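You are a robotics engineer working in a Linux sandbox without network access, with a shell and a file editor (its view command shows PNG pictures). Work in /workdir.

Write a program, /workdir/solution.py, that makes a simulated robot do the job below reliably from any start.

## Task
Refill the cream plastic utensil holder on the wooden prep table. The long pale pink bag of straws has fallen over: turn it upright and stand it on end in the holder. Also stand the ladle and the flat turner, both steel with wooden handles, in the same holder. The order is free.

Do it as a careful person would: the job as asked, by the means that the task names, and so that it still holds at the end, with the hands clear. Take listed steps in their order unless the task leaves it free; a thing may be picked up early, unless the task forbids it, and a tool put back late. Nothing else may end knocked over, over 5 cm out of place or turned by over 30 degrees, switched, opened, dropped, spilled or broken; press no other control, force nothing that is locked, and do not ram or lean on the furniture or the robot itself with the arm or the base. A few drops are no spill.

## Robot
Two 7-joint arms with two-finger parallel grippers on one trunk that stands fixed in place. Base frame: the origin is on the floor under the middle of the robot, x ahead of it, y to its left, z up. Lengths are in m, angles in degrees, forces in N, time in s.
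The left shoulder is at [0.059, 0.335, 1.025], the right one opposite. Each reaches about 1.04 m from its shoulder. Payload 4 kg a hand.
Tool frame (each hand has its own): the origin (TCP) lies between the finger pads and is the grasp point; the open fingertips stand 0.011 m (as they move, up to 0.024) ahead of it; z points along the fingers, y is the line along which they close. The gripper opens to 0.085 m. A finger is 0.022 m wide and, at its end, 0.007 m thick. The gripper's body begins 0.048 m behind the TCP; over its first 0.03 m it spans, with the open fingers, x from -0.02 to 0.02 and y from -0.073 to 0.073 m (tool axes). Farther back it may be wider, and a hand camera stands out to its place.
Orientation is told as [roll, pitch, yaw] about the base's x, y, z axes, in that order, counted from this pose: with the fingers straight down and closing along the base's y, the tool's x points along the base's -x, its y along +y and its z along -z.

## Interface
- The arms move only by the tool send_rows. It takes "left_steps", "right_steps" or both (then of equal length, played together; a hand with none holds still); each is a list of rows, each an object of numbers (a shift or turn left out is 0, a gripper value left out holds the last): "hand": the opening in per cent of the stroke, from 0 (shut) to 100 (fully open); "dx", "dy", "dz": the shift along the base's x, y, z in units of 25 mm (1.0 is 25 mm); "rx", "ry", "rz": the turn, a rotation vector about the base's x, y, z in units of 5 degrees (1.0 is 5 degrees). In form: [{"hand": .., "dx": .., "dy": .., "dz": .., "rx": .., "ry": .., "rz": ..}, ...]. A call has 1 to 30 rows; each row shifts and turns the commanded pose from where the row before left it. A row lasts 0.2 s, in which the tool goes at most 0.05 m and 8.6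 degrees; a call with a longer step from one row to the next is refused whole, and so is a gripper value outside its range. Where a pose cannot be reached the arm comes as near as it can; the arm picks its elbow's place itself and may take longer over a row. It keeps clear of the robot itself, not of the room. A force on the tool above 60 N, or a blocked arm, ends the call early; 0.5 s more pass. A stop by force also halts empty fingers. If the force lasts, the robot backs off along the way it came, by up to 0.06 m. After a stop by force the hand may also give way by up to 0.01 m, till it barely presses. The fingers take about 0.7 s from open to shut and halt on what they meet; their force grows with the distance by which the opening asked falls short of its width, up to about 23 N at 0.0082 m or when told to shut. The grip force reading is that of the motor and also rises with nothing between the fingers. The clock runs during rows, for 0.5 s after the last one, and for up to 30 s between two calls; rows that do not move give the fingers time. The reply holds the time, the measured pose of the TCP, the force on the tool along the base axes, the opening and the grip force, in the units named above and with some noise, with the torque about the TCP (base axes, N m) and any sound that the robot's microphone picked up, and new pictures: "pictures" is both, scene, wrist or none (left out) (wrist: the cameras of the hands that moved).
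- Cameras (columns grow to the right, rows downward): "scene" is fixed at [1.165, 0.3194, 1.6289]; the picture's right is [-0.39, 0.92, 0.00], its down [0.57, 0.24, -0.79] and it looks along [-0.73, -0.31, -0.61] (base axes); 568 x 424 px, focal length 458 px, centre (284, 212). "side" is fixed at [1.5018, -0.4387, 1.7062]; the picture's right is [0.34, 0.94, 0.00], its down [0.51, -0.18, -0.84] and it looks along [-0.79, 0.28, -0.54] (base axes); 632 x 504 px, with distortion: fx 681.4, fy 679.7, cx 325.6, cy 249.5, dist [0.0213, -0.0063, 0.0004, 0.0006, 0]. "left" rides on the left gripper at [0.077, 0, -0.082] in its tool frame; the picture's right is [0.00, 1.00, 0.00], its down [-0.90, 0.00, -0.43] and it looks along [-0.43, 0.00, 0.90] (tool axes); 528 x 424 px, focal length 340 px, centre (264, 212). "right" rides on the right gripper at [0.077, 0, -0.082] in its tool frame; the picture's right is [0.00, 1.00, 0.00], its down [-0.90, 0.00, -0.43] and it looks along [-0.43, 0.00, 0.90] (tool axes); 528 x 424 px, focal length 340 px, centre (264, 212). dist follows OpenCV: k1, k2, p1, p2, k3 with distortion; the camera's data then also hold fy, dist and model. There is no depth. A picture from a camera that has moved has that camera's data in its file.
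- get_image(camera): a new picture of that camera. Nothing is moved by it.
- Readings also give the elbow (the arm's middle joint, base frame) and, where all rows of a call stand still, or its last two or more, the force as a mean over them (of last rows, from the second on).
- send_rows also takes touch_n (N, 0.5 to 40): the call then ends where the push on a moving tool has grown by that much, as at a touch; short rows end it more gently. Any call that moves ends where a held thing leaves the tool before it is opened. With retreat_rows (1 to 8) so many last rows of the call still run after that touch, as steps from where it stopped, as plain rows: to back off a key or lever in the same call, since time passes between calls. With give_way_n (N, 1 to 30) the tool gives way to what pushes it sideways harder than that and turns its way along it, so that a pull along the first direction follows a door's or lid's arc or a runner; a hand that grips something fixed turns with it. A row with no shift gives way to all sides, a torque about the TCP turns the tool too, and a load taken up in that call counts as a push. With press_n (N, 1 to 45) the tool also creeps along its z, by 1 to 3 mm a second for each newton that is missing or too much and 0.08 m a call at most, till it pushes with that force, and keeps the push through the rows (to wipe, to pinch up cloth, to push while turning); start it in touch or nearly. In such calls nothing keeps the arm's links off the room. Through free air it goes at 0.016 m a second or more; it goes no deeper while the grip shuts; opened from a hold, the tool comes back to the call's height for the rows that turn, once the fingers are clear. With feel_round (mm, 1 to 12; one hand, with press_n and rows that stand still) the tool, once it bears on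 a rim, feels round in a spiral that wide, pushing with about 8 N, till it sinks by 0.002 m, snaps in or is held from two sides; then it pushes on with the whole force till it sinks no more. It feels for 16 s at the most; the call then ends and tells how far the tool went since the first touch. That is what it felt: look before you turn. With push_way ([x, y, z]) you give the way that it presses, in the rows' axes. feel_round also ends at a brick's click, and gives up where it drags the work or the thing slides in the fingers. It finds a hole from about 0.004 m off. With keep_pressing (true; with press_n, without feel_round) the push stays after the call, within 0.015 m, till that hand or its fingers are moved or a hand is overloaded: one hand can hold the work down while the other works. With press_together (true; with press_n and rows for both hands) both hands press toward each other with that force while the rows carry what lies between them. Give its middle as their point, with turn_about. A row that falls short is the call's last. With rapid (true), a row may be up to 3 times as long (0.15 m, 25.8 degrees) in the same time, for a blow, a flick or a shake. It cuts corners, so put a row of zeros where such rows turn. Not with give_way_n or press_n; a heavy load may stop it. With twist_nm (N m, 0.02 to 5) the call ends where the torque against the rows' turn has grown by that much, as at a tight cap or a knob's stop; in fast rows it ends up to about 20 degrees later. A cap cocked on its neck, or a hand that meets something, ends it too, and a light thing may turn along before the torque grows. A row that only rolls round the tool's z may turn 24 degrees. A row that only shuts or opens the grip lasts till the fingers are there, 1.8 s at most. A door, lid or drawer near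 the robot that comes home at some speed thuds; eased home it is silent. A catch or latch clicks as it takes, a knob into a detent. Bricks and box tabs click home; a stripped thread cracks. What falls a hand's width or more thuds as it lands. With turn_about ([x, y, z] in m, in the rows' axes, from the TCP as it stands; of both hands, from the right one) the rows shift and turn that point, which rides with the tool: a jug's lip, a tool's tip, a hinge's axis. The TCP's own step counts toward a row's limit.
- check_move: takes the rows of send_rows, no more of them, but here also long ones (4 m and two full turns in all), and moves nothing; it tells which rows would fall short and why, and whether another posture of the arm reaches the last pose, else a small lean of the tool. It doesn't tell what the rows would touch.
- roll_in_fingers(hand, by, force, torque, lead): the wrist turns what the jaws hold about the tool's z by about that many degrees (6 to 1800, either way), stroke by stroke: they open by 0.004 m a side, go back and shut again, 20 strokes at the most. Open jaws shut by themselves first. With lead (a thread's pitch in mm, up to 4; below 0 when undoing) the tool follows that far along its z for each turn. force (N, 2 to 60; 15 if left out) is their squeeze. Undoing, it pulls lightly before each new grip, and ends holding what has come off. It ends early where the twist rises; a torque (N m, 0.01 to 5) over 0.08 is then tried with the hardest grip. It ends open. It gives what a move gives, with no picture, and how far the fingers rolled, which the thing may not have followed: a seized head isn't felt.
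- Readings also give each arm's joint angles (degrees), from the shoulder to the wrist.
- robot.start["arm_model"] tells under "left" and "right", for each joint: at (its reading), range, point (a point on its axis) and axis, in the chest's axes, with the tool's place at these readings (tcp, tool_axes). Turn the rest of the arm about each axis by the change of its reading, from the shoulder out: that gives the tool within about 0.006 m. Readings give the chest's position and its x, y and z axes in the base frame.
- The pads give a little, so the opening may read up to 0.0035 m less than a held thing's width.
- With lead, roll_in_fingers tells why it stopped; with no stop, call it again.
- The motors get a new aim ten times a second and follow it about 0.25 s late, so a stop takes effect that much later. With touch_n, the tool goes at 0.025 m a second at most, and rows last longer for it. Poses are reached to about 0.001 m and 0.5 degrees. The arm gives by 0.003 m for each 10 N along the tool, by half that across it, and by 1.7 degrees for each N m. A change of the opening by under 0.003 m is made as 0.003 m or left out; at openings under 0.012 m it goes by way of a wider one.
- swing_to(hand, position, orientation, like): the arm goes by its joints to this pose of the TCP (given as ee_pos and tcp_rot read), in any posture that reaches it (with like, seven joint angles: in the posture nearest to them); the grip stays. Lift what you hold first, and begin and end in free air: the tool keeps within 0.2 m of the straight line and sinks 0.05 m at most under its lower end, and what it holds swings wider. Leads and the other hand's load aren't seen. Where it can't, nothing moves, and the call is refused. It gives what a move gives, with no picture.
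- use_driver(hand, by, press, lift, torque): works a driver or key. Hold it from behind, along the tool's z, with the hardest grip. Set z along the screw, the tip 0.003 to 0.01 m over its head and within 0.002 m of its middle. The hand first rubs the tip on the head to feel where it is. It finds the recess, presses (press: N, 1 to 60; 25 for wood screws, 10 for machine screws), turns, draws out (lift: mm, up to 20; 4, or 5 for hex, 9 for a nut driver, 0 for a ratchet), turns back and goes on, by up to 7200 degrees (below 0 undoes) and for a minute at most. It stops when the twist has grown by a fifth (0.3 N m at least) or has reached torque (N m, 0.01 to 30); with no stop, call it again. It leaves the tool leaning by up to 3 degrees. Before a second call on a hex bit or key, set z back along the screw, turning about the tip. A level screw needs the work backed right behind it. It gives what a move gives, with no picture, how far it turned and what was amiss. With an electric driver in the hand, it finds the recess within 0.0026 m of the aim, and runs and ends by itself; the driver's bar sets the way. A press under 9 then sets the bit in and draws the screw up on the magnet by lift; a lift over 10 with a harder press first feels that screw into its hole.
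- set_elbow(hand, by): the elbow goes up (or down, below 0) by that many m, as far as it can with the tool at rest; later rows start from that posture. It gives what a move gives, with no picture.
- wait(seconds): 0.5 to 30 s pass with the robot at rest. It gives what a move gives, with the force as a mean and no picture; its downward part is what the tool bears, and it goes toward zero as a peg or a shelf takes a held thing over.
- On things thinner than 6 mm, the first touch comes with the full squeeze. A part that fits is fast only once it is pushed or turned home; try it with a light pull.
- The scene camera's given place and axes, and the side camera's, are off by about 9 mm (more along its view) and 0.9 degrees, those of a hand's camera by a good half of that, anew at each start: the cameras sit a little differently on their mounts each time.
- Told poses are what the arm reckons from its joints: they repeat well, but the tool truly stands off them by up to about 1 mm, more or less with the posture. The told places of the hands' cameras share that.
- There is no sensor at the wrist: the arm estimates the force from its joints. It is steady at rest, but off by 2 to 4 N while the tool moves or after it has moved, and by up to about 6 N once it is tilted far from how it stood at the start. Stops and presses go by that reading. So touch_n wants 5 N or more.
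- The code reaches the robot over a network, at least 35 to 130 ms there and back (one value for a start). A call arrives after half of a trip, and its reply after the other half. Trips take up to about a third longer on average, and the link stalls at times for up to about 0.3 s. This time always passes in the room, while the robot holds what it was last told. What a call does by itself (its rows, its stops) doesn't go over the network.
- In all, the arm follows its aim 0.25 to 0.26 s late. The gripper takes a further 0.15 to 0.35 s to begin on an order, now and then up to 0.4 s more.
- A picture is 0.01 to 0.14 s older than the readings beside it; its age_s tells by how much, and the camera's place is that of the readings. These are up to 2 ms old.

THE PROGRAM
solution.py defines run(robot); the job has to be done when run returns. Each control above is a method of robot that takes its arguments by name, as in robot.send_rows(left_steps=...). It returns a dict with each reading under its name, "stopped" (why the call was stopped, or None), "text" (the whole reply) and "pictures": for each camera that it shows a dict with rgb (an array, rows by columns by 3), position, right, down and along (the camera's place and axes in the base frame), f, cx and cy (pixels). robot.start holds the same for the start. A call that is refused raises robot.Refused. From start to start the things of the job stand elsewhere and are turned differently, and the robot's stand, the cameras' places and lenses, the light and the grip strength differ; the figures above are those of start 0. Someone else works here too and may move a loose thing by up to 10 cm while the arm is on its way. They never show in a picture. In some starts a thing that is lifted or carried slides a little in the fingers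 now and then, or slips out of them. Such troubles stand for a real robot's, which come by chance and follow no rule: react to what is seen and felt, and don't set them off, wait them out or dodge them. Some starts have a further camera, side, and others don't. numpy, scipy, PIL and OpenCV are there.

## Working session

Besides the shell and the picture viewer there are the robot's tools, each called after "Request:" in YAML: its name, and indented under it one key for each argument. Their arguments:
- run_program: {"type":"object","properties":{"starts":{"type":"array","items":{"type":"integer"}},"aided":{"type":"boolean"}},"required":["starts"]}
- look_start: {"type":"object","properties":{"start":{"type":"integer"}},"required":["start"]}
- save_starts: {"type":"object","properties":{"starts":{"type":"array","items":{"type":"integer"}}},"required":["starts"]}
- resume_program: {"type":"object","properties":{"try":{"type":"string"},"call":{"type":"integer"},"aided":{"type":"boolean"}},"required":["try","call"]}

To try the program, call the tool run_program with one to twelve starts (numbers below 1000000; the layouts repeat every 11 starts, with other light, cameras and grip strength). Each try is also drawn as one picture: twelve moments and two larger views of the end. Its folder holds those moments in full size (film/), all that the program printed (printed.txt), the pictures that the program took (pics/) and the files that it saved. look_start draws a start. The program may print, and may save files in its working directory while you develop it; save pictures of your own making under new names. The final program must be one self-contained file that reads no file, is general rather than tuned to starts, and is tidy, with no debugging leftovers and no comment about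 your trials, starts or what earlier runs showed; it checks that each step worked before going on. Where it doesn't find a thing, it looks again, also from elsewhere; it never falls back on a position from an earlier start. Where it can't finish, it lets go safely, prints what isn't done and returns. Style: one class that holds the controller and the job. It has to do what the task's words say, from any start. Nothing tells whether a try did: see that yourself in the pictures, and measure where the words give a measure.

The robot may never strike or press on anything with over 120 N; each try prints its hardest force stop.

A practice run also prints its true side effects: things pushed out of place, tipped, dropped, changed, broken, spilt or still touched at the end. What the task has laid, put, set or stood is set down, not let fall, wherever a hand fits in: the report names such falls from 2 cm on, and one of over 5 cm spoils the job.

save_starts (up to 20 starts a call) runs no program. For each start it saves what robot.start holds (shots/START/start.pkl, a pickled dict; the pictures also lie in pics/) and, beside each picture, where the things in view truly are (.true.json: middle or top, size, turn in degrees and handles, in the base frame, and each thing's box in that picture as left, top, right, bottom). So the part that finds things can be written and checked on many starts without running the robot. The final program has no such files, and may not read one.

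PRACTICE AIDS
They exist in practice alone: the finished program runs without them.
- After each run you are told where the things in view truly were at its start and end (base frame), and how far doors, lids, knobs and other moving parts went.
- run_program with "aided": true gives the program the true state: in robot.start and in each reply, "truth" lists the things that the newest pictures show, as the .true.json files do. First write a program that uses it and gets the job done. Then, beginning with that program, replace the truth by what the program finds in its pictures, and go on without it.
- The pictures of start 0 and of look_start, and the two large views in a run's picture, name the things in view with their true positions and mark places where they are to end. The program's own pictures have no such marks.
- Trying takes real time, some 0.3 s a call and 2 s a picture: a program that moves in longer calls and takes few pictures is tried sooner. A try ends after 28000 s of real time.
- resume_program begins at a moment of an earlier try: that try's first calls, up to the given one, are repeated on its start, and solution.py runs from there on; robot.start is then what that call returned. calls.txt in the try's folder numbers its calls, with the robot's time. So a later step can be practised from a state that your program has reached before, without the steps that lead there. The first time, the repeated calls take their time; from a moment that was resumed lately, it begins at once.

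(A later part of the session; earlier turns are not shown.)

View /workdir/dev/m.png

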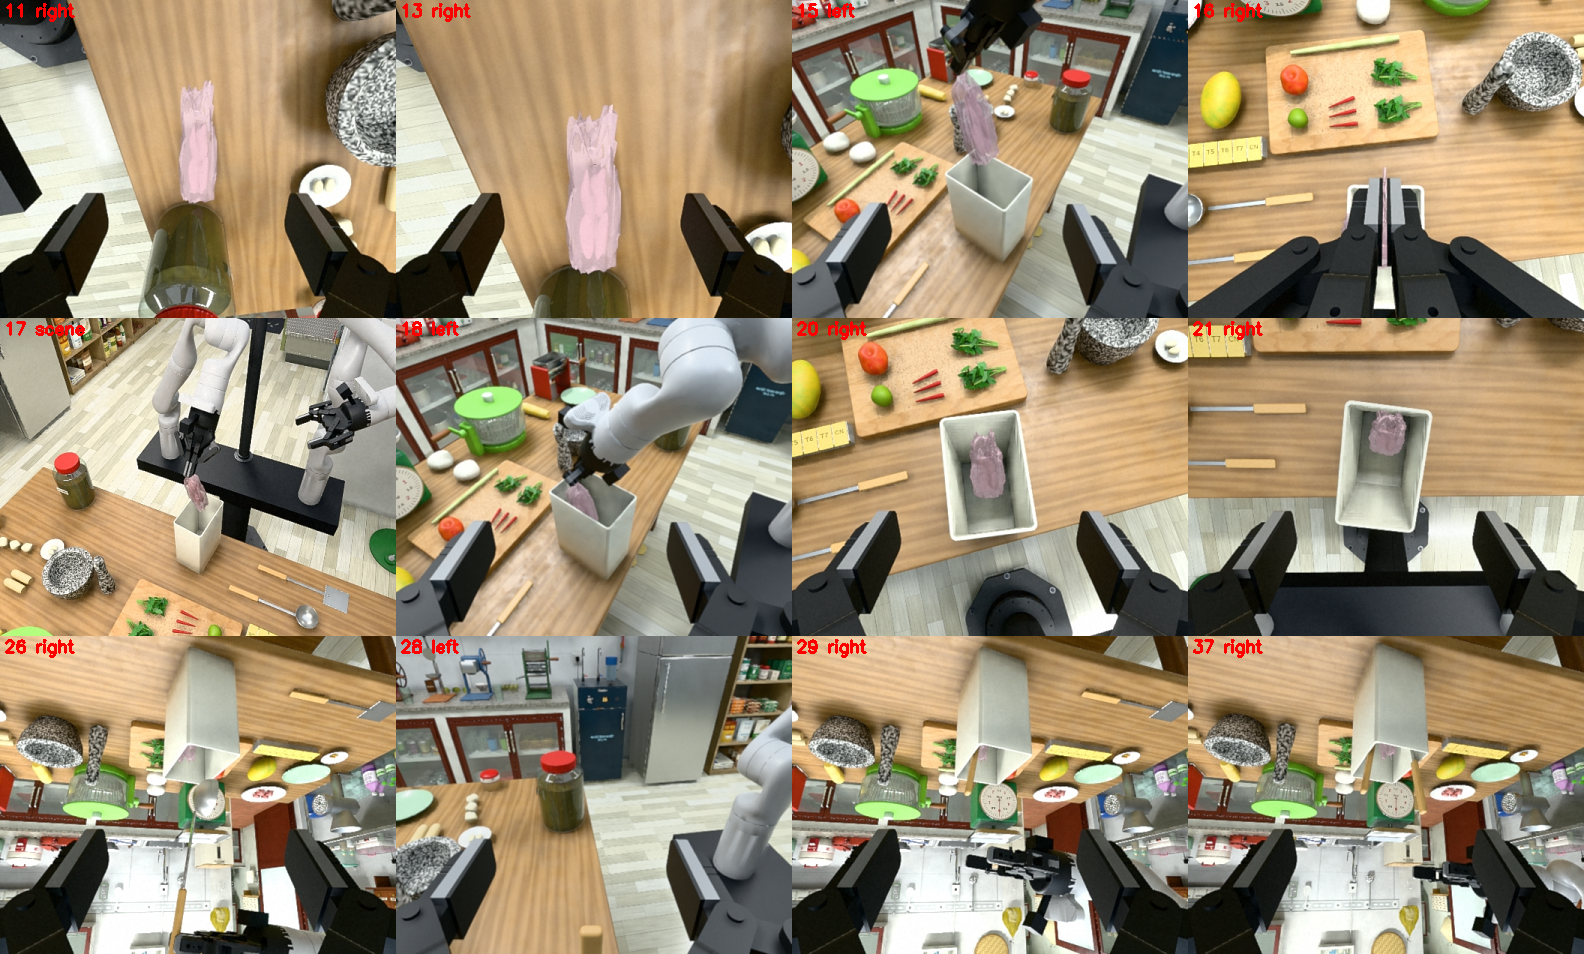

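```bash
cd /workdir; wc -l dev/p*.py; ls
```

```text
  240 dev/p0_head.py
  263 dev/p1_move.py
  399 dev/p2_see.py
  141 dev/p3_plan.py
  227 dev/p4_job.py
 1270 total
dev
pics
runs
shots
solution.py
start0
```

```bash
cd /workdir; cat dev/p0_head.py dev/p1_move.py
```

```text
"""Refill the utensil holder: stand the bag of straws, the ladle and the turner in it.

Poses are 4x4 matrices in the base frame. A thing's own frame has its origin at the end it is to
stand on, z toward its other end, x out of its flat face and y across its width. The holder's
frame lies in the middle of its underside, with x along its length.
"""
import itertools

import cv2
import numpy as np
from scipy import ndimage, optimize, spatial
from scipy.spatial.transform import Rotation, Slerp

X, Y, Z = np.eye(3)
HANDS = ("left", "right")
OTHER = {"left": "right", "right": "left"}
FINGERS_DOWN = np.diag([-1.0, 1.0, -1.0])
STROKE = 0.085
TOUCH = 6
CELL = 0.0025
WAYPOINTS = 12


def box(x, y, z):
    """Corners of the box that spans the three ranges."""
    return np.array(list(itertools.product(x, y, z)), float)


def ring(radius, x, z):
    """A circle in the plane of a thing's flat face, at the given x and round the given z."""
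    angle = np.linspace(0, 2 * np.pi, 20, endpoint=False)
    return np.c_[np.full(20, x), radius * np.cos(angle), z + radius * np.sin(angle)]


def rounded(half_x, half_y, radius, z):
    """A level rectangle with rounded corners."""
    angle = np.radians([90 * k + a for k in range(4) for a in (0.1, 30, 60, 89.9)])
    way = np.c_[np.cos(angle), np.sin(angle)]
    return np.c_[np.sign(way) * [half_x - radius, half_y - radius] + radius * way, np.full(16, z)]


USUAL_TABLE_HEIGHT = 0.78
RIM, FLOOR = 0.21, 0.004
OUTER, INNER = np.array([0.075, 0.05]), np.array([0.071, 0.046])
LENGTH = {"bag": 0.19, "ladle": 0.284, "turner": 0.30}
HANDLE_LENGTH = 0.1

# Each thing as a list of convex parts. A utensil's parts are its handle, shaft and head.
PARTS = {
    "holder": [np.r_[rounded(*OUTER, 0.008, 0), rounded(*OUTER, 0.008, RIM)],
               rounded(*INNER, 0.004, RIM)],
    "bag": [np.r_[box((-0.016, 0.016), (-0.028, 0.028), (0, 0.11)),
                  box((-0.011, 0.011), (-0.023, 0.023), (0.19,))]],
    "ladle": [box((-0.004, 0.004), (-0.009, 0.009), (0.184, 0.284)),
              box((-0.001, 0.001), (-0.004, 0.004), (0.064, 0.184)),
              np.r_[ring(0.034, 0.022, 0.034), ring(0.028, 0.007, 0.034),
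                    ring(0.012, -0.004, 0.034)]],
    "turner": [box((-0.004, 0.004), (-0.009, 0.009), (0.2, 0.3)),
               box((-0.001, 0.001), (-0.004, 0.004), (0.074, 0.2)),
               box((-0.003, -0.001), (-0.033, 0.033), (0, 0.074))],
}


def unit(vector):
    return vector / np.linalg.norm(vector, axis=-1, keepdims=True)


def shift(vector):
    pose = np.eye(4)
    pose[:3, 3] = vector
    return pose


def turn(axis, degrees, about=(0, 0, 0)):
    """The motion that turns about an axis through a point."""
    pose = np.eye(4)
    pose[:3, :3] = Rotation.from_rotvec(np.radians(degrees) * unit(axis)).as_matrix()
    pose[:3, 3] = about - pose[:3, :3] @ about
    return pose


def frame(origin, z, x):
    """The pose with the given origin and z, and its x as near to the given one as can be."""
    z = unit(z)
    x = unit(x - z * (x @ z))
    pose = shift(origin)
    pose[:3, :3] = np.c_[x, np.cross(z, x), z]
    return pose


def level(degrees):
    return np.array([np.cos(np.radians(degrees)), np.sin(np.radians(degrees)), 0])


def bearing(vector):
    return np.degrees(np.arctan2(vector[1], vector[0]))


def place(pose, points):
    return points @ pose[:3, :3].T + pose[:3, 3]


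def raised(pose, height):
    return shift(height * Z) @ pose


def between(start, end):
    """The pose of one frame as seen from another."""
    return np.linalg.inv(start) @ end


def difference(start, end):
    """The shift and the rotation vector that lead from one pose to another."""
    spin = Rotation.from_matrix(end[:3, :3] @ start[:3, :3].T).as_rotvec()
    return end[:3, 3] - start[:3, 3], spin


def apart(start, end):
    """How far two poses differ, a radian counting as 0.15 m."""
    move, spin = difference(start, end)
    return np.linalg.norm(move) + 0.15 * np.linalg.norm(spin)


def blend(start, end, share):
    move, spin = difference(start, end)
    pose = shift(start[:3, 3] + share * move)
    pose[:3, :3] = Rotation.from_rotvec(share * spin).as_matrix() @ start[:3, :3]
    return pose


def project(view, points):
    """Pixel positions of base-frame points; those behind the camera land far outside."""
    local = (points - view["pose"][:3, 3]) @ view["pose"][:3, :3]
    pixels = view["centre"] + view["f"] * local[..., :2] / np.maximum(local[..., 2:], 1e-3)
    return np.clip(pixels, -5000, 5000).astype(np.float32)


def sample(image, pixels):
    """The image's values at a 2-d array of pixel positions, zero outside it."""
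    return cv2.remap(image, pixels.astype(np.float32), None, cv2.INTER_LINEAR)


def silhouette(view, points):
    """The mask of the points' convex hull in a view."""
    mask = np.zeros(view["rgb"].shape[:2], np.uint8)
    cv2.fillConvexPoly(mask, cv2.convexHull(np.int32(project(view, points) * 8)), 1, shift=3)
    return mask


def fingertip(opening):
    """How far the fingertips stand ahead of the TCP; they swing forward as they shut."""
    return min(0.024, np.sqrt(0.0572 ** 2 - (opening / 2 - 0.005) ** 2) - 0.032)


def gripper_boxes(opening):
    """Boxes round a hand, as (low corner, high corner) in the tool frame."""
    half, tip = opening / 2, fingertip(opening)
    spans = [(-0.011, 0.011, half + 0.013, tip - 0.036, tip),
             (-0.018, 0.018, half + 0.021, tip - 0.044, tip - 0.036),
             (-0.020, 0.020, 0.8 * half + 0.037, -0.045, tip - 0.044),
             (-0.020, 0.020, 0.4 * half + 0.058, -0.098, -0.045),
             (-0.036, 0.036, 0.038, -0.310, -0.078),
             (-0.055, -0.03, 0.022, -0.128, -0.080),
             (0.0300, 0.099, 0.022, -0.132, -0.076),
             (0.0300, 0.086, 0.046, -0.172, -0.138)]
    return np.array([[(x0, -y, z0), (x1, y, z1)] for x0, x1, y, z0, z1 in spans])


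def clearance(tool, opening, points):
    """The distance from a hand to the nearest of the points, up to 0.1 m."""
    local = place(np.linalg.inv(tool), points)
    local = local[(np.abs(local - [0, 0, -0.14]) < [0.2, 0.18, 0.27]).all(1), None]
    low, high = gripper_boxes(opening).transpose(1, 0, 2)
    outside = np.maximum(low - local, local - high)
    gaps = np.linalg.norm(np.maximum(outside, 0), axis=2) + np.minimum(outside.max(2), 0)
    return gaps.min(initial=0.1)


def surface(parts):
    """Points along the edges of convex parts."""
    points = [np.linspace(a, b, 2 + int(np.linalg.norm(a - b) / 0.008))
              for part in parts for face in part[spatial.ConvexHull(part).simplices]
              for a, b in itertools.combinations(face, 2)]
    points = np.concatenate(points)
    return points[np.unique(np.rint(points / 0.006), axis=0, return_index=True)[1]]


def detours(start, route, body, shoulder):
    """Variants of a route, each with a cost.

    They turn sooner or later, bend toward the shoulder, and keep the body's lowest point up.
    """
    shares = np.linspace(0, 1, WAYPOINTS + 1)[1:]
    inward = np.sin(np.pi * shares)[:, None] * unit((shoulder - route[:, :3, 3]) * [1, 1, 0])
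    spins = Slerp([0, *shares], Rotation.from_matrix([start[:3, :3], *route[:, :3, :3]]))
    first, last = (place(pose, body)[:, 2].min() for pose in (start, route[-1]))
    ramps = np.minimum(first + 0.4 * shares, last + 0.4 * (1 - shares))
    summits = ((min(first, last) - 0.1, 0.04), (max(first, last), 0), (max(first, last) + 0.06, 0.06))
    for haste in (1, 0.65, 1.5):
        turned = route.copy()
        turned[:, :3, :3] = spins(shares ** haste).as_matrix()
        lowest = (turned[:, 2, :3] @ body.T).min(1) + turned[:, 2, 3]
        for (summit, toll), pull in itertools.product(summits, (0, 0.07, 0.14)):
            poses = turned.copy()
            poses[:, :3, 3] += pull * inward + np.outer((ramps.clip(None, summit) - lowest).clip(0), Z)
            yield poses, toll + pull + 0.04 * (haste != 1)


def distance_field(obstacles):
    """A function that tells, to about a centimetre, how far points are from the obstacles."""
    def index(points):
        cells = np.rint((points - [0.1, -0.9, 0.7]) / 0.01).astype(int).clip(0, np.array(free.shape) - 1)
        return tuple(np.moveaxis(cells, -1, 0))

    free = np.ones((90, 180, 55), bool)
    free[index(obstacles)] = False
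    field = ndimage.distance_transform_edt(free, 0.01)
    return lambda points: field[index(points)]


SURFACE = {name: surface(PARTS[name]) for name in LENGTH}
SURFACE["holder"] = np.concatenate([
    np.linspace(a, b, 2 + int(np.linalg.norm(a - b) / 0.008)) for z in np.linspace(0, RIM, 11)
    for a, b in zip(rounded(*OUTER, 0.008, z), np.roll(rounded(*OUTER, 0.008, z), 1, 0))])
HAND_CORNERS = np.concatenate([box(*span.T) for span in (*gripper_boxes(STROKE), gripper_boxes(0)[0])])
CAMERA_MOUNT = frame((0.077, 0, -0.082), np.array([-0.43, 0, 0.903]), Y)

# How far the fingers open to take a thing, and how high the hand hovers over it and lifts it.
APPROACH = {"bag": STROKE, "ladle": 0.045, "turner": 0.045}
HOVER = 0.25
ENTRY = RIM + 0.035
LEAVE = 0.13

# Pinched by its top, the soft bag hangs like this in the tool frame once the hand is tilted.
BAG_GRIP = turn(Y, -40) @ frame(0.171 * Z, -Z, -X)

# The left hand's tour over the table as (position, yaw, pitch); the right hand mirrors it.
TOUR = [((0.45, 0.38, 1.18), 30, 0), ((0.52, 0.20, 1.15), 90, 0), ((0.56, 0.30, 1.17), 170, 15),
        ((0.50, 0.22, 1.17), 250, 0), ((0.47, 0.19, 1.17), 195, -8)]
REST = [-12, 14, -8, 66, 2, 100, 150]


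class Refill:
    """Finds the things, plans and makes the arms' moves, and sees the job through."""

    def __init__(self, robot):
        self.robot = robot
        self.now = dict(robot.start)
        self.arms = {hand: {key: np.array(value) for key, value in model.items()}
                     for hand, model in robot.start["arm_model"].items()}
        self.mount_error = {camera: np.eye(4) for camera in (*HANDS, "scene")}
        self.table = USUAL_TABLE_HEIGHT
        self.cells = np.mgrid[0.25:0.9:CELL, -0.8:0.8:CELL, :1].reshape(3, -1, 640).transpose(1, 2, 0)
        self.table_edge = None
        self.clutter = np.empty((0, 3))
        self.holder = None
        self.lying = {}
        self.standing = {}
        self.holding = None
        self.trail = []
        self.log = []  # DEV
        self.began = __import__("time").time()  # DEV

    def trace(self, *words):  # DEV
        print("%.0f" % self.now["clock"], *[np.round(w, 3) if isinstance(w, (float, np.floating, np.ndarray)) else w for w in words])  # DEV
#DEV
    # ---------------------------------------------------------------- moving

    def pose(self, hand):
        pose = shift(self.now[hand + "_ee_pos"])
        angles = Rotation.from_euler("xyz", self.now[hand + "_tcp_rot"], degrees=True)
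        pose[:3, :3] = angles.as_matrix() @ FINGERS_DOWN
        return pose

    def joints(self, hand):
        return np.array(self.now[hand + "_joint angles"], float)

    def opening(self, hand):
        return self.now[hand + "_opening"]

    def rows(self, hand, poses):
        """The rows that lead a hand from where it is through the poses."""
        rows = []
        for start, end in zip([self.pose(hand), *poses], poses):
            move, spin = difference(start, end)
            values = np.r_[move / 0.025, np.degrees(spin) / 5].tolist()
            rows.append(dict(zip(("dx", "dy", "dz", "rx", "ry", "rz"), values)))
        return rows

    def in_reach(self, hand, poses):
        reply = self.robot.check_move(**{hand + "_steps": self.rows(hand, list(poses))})
        if "fall short" in reply["text"]: self.trace("short", reply["text"])  # DEV
        return "fall short" not in reply["text"]

    def play(self, paths, pace, opening=None, **options):
        """Lead each hand through its poses in even steps. Returns why it was stopped, or None."""
        steps = {}
        for hand, poses in paths.items():
            poses = [self.pose(hand), *poses]
            run = np.cumsum([0] + [max(np.linalg.norm(move) / 0.05, np.linalg.norm(spin) / 0.15, 1e-6)
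                                   for move, spin in map(difference, poses, poses[1:])])
            marks = np.linspace(0, run[-1], int(run[-1] / pace) + 2)[1:]
            legs = np.clip(np.searchsorted(run, marks), 1, len(run) - 1)
            steps[hand] = [blend(poses[i - 1], poses[i], (mark - run[i - 1]) / (run[i] - run[i - 1]))
                           for i, mark in zip(legs, marks)]
        count = max(map(len, steps.values())) + 1
        for first in range(0, count, 30):
            rows = {hand + "_steps": self.rows(hand, (poses + poses[-1:] * count)[:count][first:][:30])
                    for hand, poses in steps.items()}
            if opening is not None:
                for hand_rows in rows.values():
                    hand_rows[0]["hand"] = 100 * opening / STROKE
            self.now.update(self.robot.send_rows(**rows, **options))
            if self.now["stopped"]:
                self.trace("stopped", self.now["stopped"][:110])  # DEV
                return self.now["stopped"]
        return None

    def move(self, hand, poses, pace=0.85, opening=None):
        """Move through free air; anything but a clean arrival is an error."""
        if not self.in_reach(hand, poses):
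            raise RuntimeError("the arm cannot go the planned way")
        if self.holding:
            self.trail += [self.pose(hand), *poses[:-1]]
        stopped = self.play({hand: poses}, pace, opening)
        self.trace("  moved", hand, self.pose(hand)[:3, 3], self.joints(hand).round(), self.opening(hand))  # DEV
        if stopped or np.linalg.norm(difference(self.pose(hand), poses[-1])[0]) > 0.01:
            raise RuntimeError(stopped or "the hand fell short")

    def feel(self, hand, pose):
        """Move slowly to a pose. Returns how far from it a touch has stopped the hand."""
        for force in (TOUCH, TOUCH + 2, TOUCH + 2):
            before = self.pose(hand)
            stopped = self.play({hand: [pose]}, 0.1, touch_n=force)
            if not stopped or np.linalg.norm(difference(before, self.pose(hand))[0]) < 0.004:
                break
            if np.linalg.norm(difference(self.pose(hand), pose)[0]) < 0.02:
                break
        self.trace("  felt", hand, self.pose(hand)[:3, 3], difference(self.pose(hand), pose)[0], self.now[hand + "_force"])  # DEV
        return np.linalg.norm(difference(self.pose(hand), pose)[0])

    def grip(self, hand, opening):
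        self.now.update(self.robot.send_rows(**{hand + "_steps": [{"hand": 100 * opening / STROKE}]}))
        self.trace("  grip", hand, opening, self.opening(hand), self.now[hand + "_grasp_force"])  # DEV

    @staticmethod
    def tour_pose(hand, position, yaw, pitch):
        pose = turn(Z, yaw, position) @ frame(position, -Z, -X) @ turn(Y, pitch)
        mirror = np.diag([1, 1 if hand == "left" else -1, 1, 1])
        return mirror @ pose @ mirror

    def rise(self, hand):
        """Lift a hand above everything on the table."""
        pose = self.pose(hand)
        if pose[2, 3] < self.table + 0.34:
            self.play({hand: [raised(pose, self.table + 0.36 - pose[2, 3])]}, 0.85)

    def travel(self, hand, goals, keep_off=()):
        """Take an empty hand to the best of some (pose, cost) where it is clear of given points."""
        other = spatial.cKDTree(self.way_so_far(OTHER[hand])["swept"])
        avoided = spatial.cKDTree(np.array([*other.data, *keep_off]))
        options = [([goal], cost, {}) for goal, cost in goals
                   if avoided.query(place(goal, np.outer([0, -0.1, -0.2, -0.3], Z)))[0].min() > 0.18]
        for way in self.extend([self.way_so_far(hand)], lambda _: options):
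            if apart(self.pose(hand), way["end"]) < 0.02:
                return True
            if (other.query(way["swept"][6:])[0].min() > 0.15 and avoided.query(way["swept"][-6:])[0].min() > 0.17
                    and self.in_reach(hand, way["legs"][0])):
                return not self.play({hand: way["legs"][0]}, 0.85, STROKE)
        return False

    def rest(self):
        """Bring the empty hands to their own sides, with the arms in their most relaxed posture."""
        for hand in HANDS:
            self.rise(hand)
        for hand in sorted(HANDS, key=lambda hand: -abs(self.pose(hand)[1, 3])):
            goal = self.tour_pose(hand, *TOUR[0])
            if not self.travel(hand, [(goal, 0)]) or np.abs(self.joints(hand) - REST).max() > 35:
                angles = Rotation.from_matrix(goal[:3, :3] @ FINGERS_DOWN).as_euler("xyz", True)
                self.now.update(self.robot.swing_to(hand=hand, position=goal[:3, 3].tolist(),
                                                    orientation=angles.tolist(), like=REST))
            if self.opening(hand) < STROKE - 0.003:
                self.grip(hand, STROKE)

    # ---------------------------------------------------------------- the arms' reach

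    def chain(self, hand, joints):
        """For rows of joint angles: a point on each axis, the axes, and the tool's pose."""
        arm = self.arms[hand]
        spin = np.tile(np.eye(3), (len(joints), 1, 1))
        offset = np.array(self.robot.start["chest position"])
        points, axes = [], []
        for angle, point, axis in zip(np.radians(joints - arm["at"]).T, arm["point"], unit(arm["axis"])):
            points.append(spin @ point + offset)
            axes.append(spin @ axis)
            spin = spin @ Rotation.from_rotvec(np.outer(angle, axis)).as_matrix()
            offset = points[-1] - spin @ point
        tool = np.tile(np.eye(4), (len(joints), 1, 1))
        tool[:, :3, :3], tool[:, :3, 3] = spin @ arm["tool_axes"].T, spin @ arm["tcp"] + offset
        return np.stack(points, 1), np.stack(axes, 1), tool

    def reach_step(self, hand, joints, targets, wish=0):
        """The change of the joints, nearest to the wished one, that takes the tool to the targets.

        Also returns how far the tool is from them now.
        """
        points, axes, tool = self.chain(hand, joints)
        twist = Rotation.from_matrix(targets[:, :3, :3] @ tool[:, :3, :3].transpose(0, 2, 1))
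        error = np.c_[(targets - tool)[:, :3, 3], 0.3 * twist.as_rotvec()]
        slopes = np.concatenate([np.cross(axes, tool[:, None, :3, 3] - points), 0.3 * axes], 2)
        gram = slopes.transpose(0, 2, 1) @ slopes + 1e-4 * np.eye(6)
        wish = np.radians(wish + 0 * joints)[..., None]
        change = wish + slopes @ np.linalg.solve(gram, error[..., None] - slopes.transpose(0, 2, 1) @ wish)
        return np.degrees(change[..., 0]), np.linalg.norm(error, axis=1)

    def postures(self, hand, joints, goals):
        """For each row of joint angles, the nearest posture that reaches its goal, or comes near it."""
        low, high = self.arms[hand]["range"].T
        end = joints.copy()
        for _ in range(25):
            change = self.reach_step(hand, end, goals, 0.3 * (joints - end) * (np.arange(7) < 6))[0]
            end += change * np.minimum(1, 20 / np.abs(change).max(1, keepdims=True).clip(1))
            end[:, 6] = (end[:, 6] + 180) % 360 - 180
            end[:, :6] = end[:, :6].clip(low[:6], high[:6])
        return end

    def skeleton(self, hand, joints):
        """For rows of joint angles: six points from the elbow to the TCP."""
        points, _, tool = self.chain(hand, joints)
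        elbow, wrist, tcp = points[:, 3], points[:, 5], tool[:, :3, 3]
        return np.stack([elbow, (elbow + wrist) / 2, wrist, (2 * wrist + tcp) / 3,
                         (wrist + 2 * tcp) / 3, tcp], 1)

    def follow(self, hand, joints, paths):
        """Foresee how an arm tracks each of many paths, moving its joints as little as it can.

        Returns the last joint angles, a cost for the strain on the way (infinite where the arm
        fails or comes near the trunk or the table) and the points that the arm sweeps.
        """
        low, high = self.arms[hand]["range"].T
        strain, swept = np.zeros(len(paths)), []
        for targets in paths.transpose(1, 0, 2, 3):
            for share in (1 / 3, 1 / 2, 1, 1, 1):
                change, miss = self.reach_step(hand, joints, targets)
                joints = np.clip(joints + share * change, low, high)
            spare = np.minimum(joints - low, high - joints)
            room = np.minimum(spare.min(1), (joints[:, 3] - low[3]) / 2)
            arm = self.skeleton(hand, joints)
            sound = ((miss < 0.003) & (room > 3) & (arm[:, :3, 2].min(1) > self.table + 0.25)
                     & (np.linalg.norm(arm[..., :2], axis=2).min(1) > 0.11))
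            cost = np.maximum(0, 1 - room / 20) ** 2 + 3 * np.maximum(0, self.table + 0.45 - arm[:, 0, 2])
            strain = np.maximum(strain, np.where(sound, cost, np.inf))
            swept.append(arm)
        return joints, strain, np.concatenate(swept, 1)

    def way_so_far(self, hand):
        """The empty way, which begins and ends where the hand is."""
        return {"hand": hand, "end": self.pose(hand), "joints": self.joints(hand), "legs": [],
                "swept": self.skeleton(hand, self.joints(hand)[None])[0], "cost": 0}

    def extend(self, ways, options, held=None):
        """Lengthen ways of one hand by a leg that the arm can follow and that touches nothing.

        options(way) lists (poses, cost, notes): the hand travels to the first of the poses and
        then passes straight through the others. Returns the best few new ways, cheapest first.
        """
        trials = [dict(way, **notes, start=way["end"], poses=np.array(poses), cost=way["cost"] + cost)
                  for way in ways for poses, cost, notes in options(way)]
        if not trials:
            return []
        hand, joints = ways[0]["hand"], np.array([trial["joints"] for trial in trials])
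        straight = np.array([trial["poses"] for trial in trials])
        ends = self.postures(hand, joints, straight[:, 0])
        effort = np.abs(ends - joints).max(1) / 600
        outlook = self.follow(hand, ends, straight)[1] + effort + [trial["cost"] for trial in trials]
        candidates = []
        for i in np.argsort(outlook)[:min(16, np.isfinite(outlook).sum())]:
            route = self.chain(hand, np.linspace(joints[i], ends[i], WAYPOINTS + 1)[1:])[2]
            route[-1] = straight[i, 0]
            trial = trials[i]
            trial["body"] = np.r_[HAND_CORNERS, place(trial["grip"], SURFACE[held][::3])] if held else HAND_CORNERS
            for poses, toll in detours(trial["start"], route, trial["body"], self.arms[hand]["point"][1]):
                candidates.append((i, np.r_[poses, straight[i, 1:]], trial["cost"] + effort[i] + toll))
        if not candidates:
            return []
        origins, paths, costs = map(np.array, zip(*candidates))
        ends, strain, swept = self.follow(hand, joints[origins], paths)
        distance = distance_field(self.obstacles(held))
        best = {}
        for k in np.argsort(costs + strain)[:np.isfinite(strain).sum()]:
            way = trials[origins[k]]
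            if origins[k] not in best and self.is_clear(way, paths[k, :WAYPOINTS], distance):
                best[origins[k]] = dict(way, end=paths[k, -1], joints=ends[k], cost=costs[k] + strain[k],
                                        legs=way["legs"] + [paths[k]], swept=np.r_[way["swept"], swept[k]])
        if held and getattr(self, "diag", 0): print(*[(hand, trials[i].get("shape"), round(bearing(straight[i, 0, :3, 2])), round(outlook[i], 2), int(np.isfinite(strain[origins == i]).sum()), round(best[i]["cost"], 2) if i in best else None, joints[i].round(), self.postures(hand, joints[i][None], straight[i, :1])[0].round()) for i in dict.fromkeys(origins)], sep="\n")  # DEV
        return list(best.values())

    @staticmethod
    def is_clear(way, route, distance):
        """Whether the hand, and what it holds, keep their distance from the obstacles on a route."""
        points = np.array([place(pose, way["body"]) for pose in (way["start"], *route)])
        gaps = distance(np.concatenate([points, (points[1:] + points[:-1]) / 2])).min(1)
        return gaps.min() >= min(0.025, gaps[0], gaps[WAYPOINTS])
```

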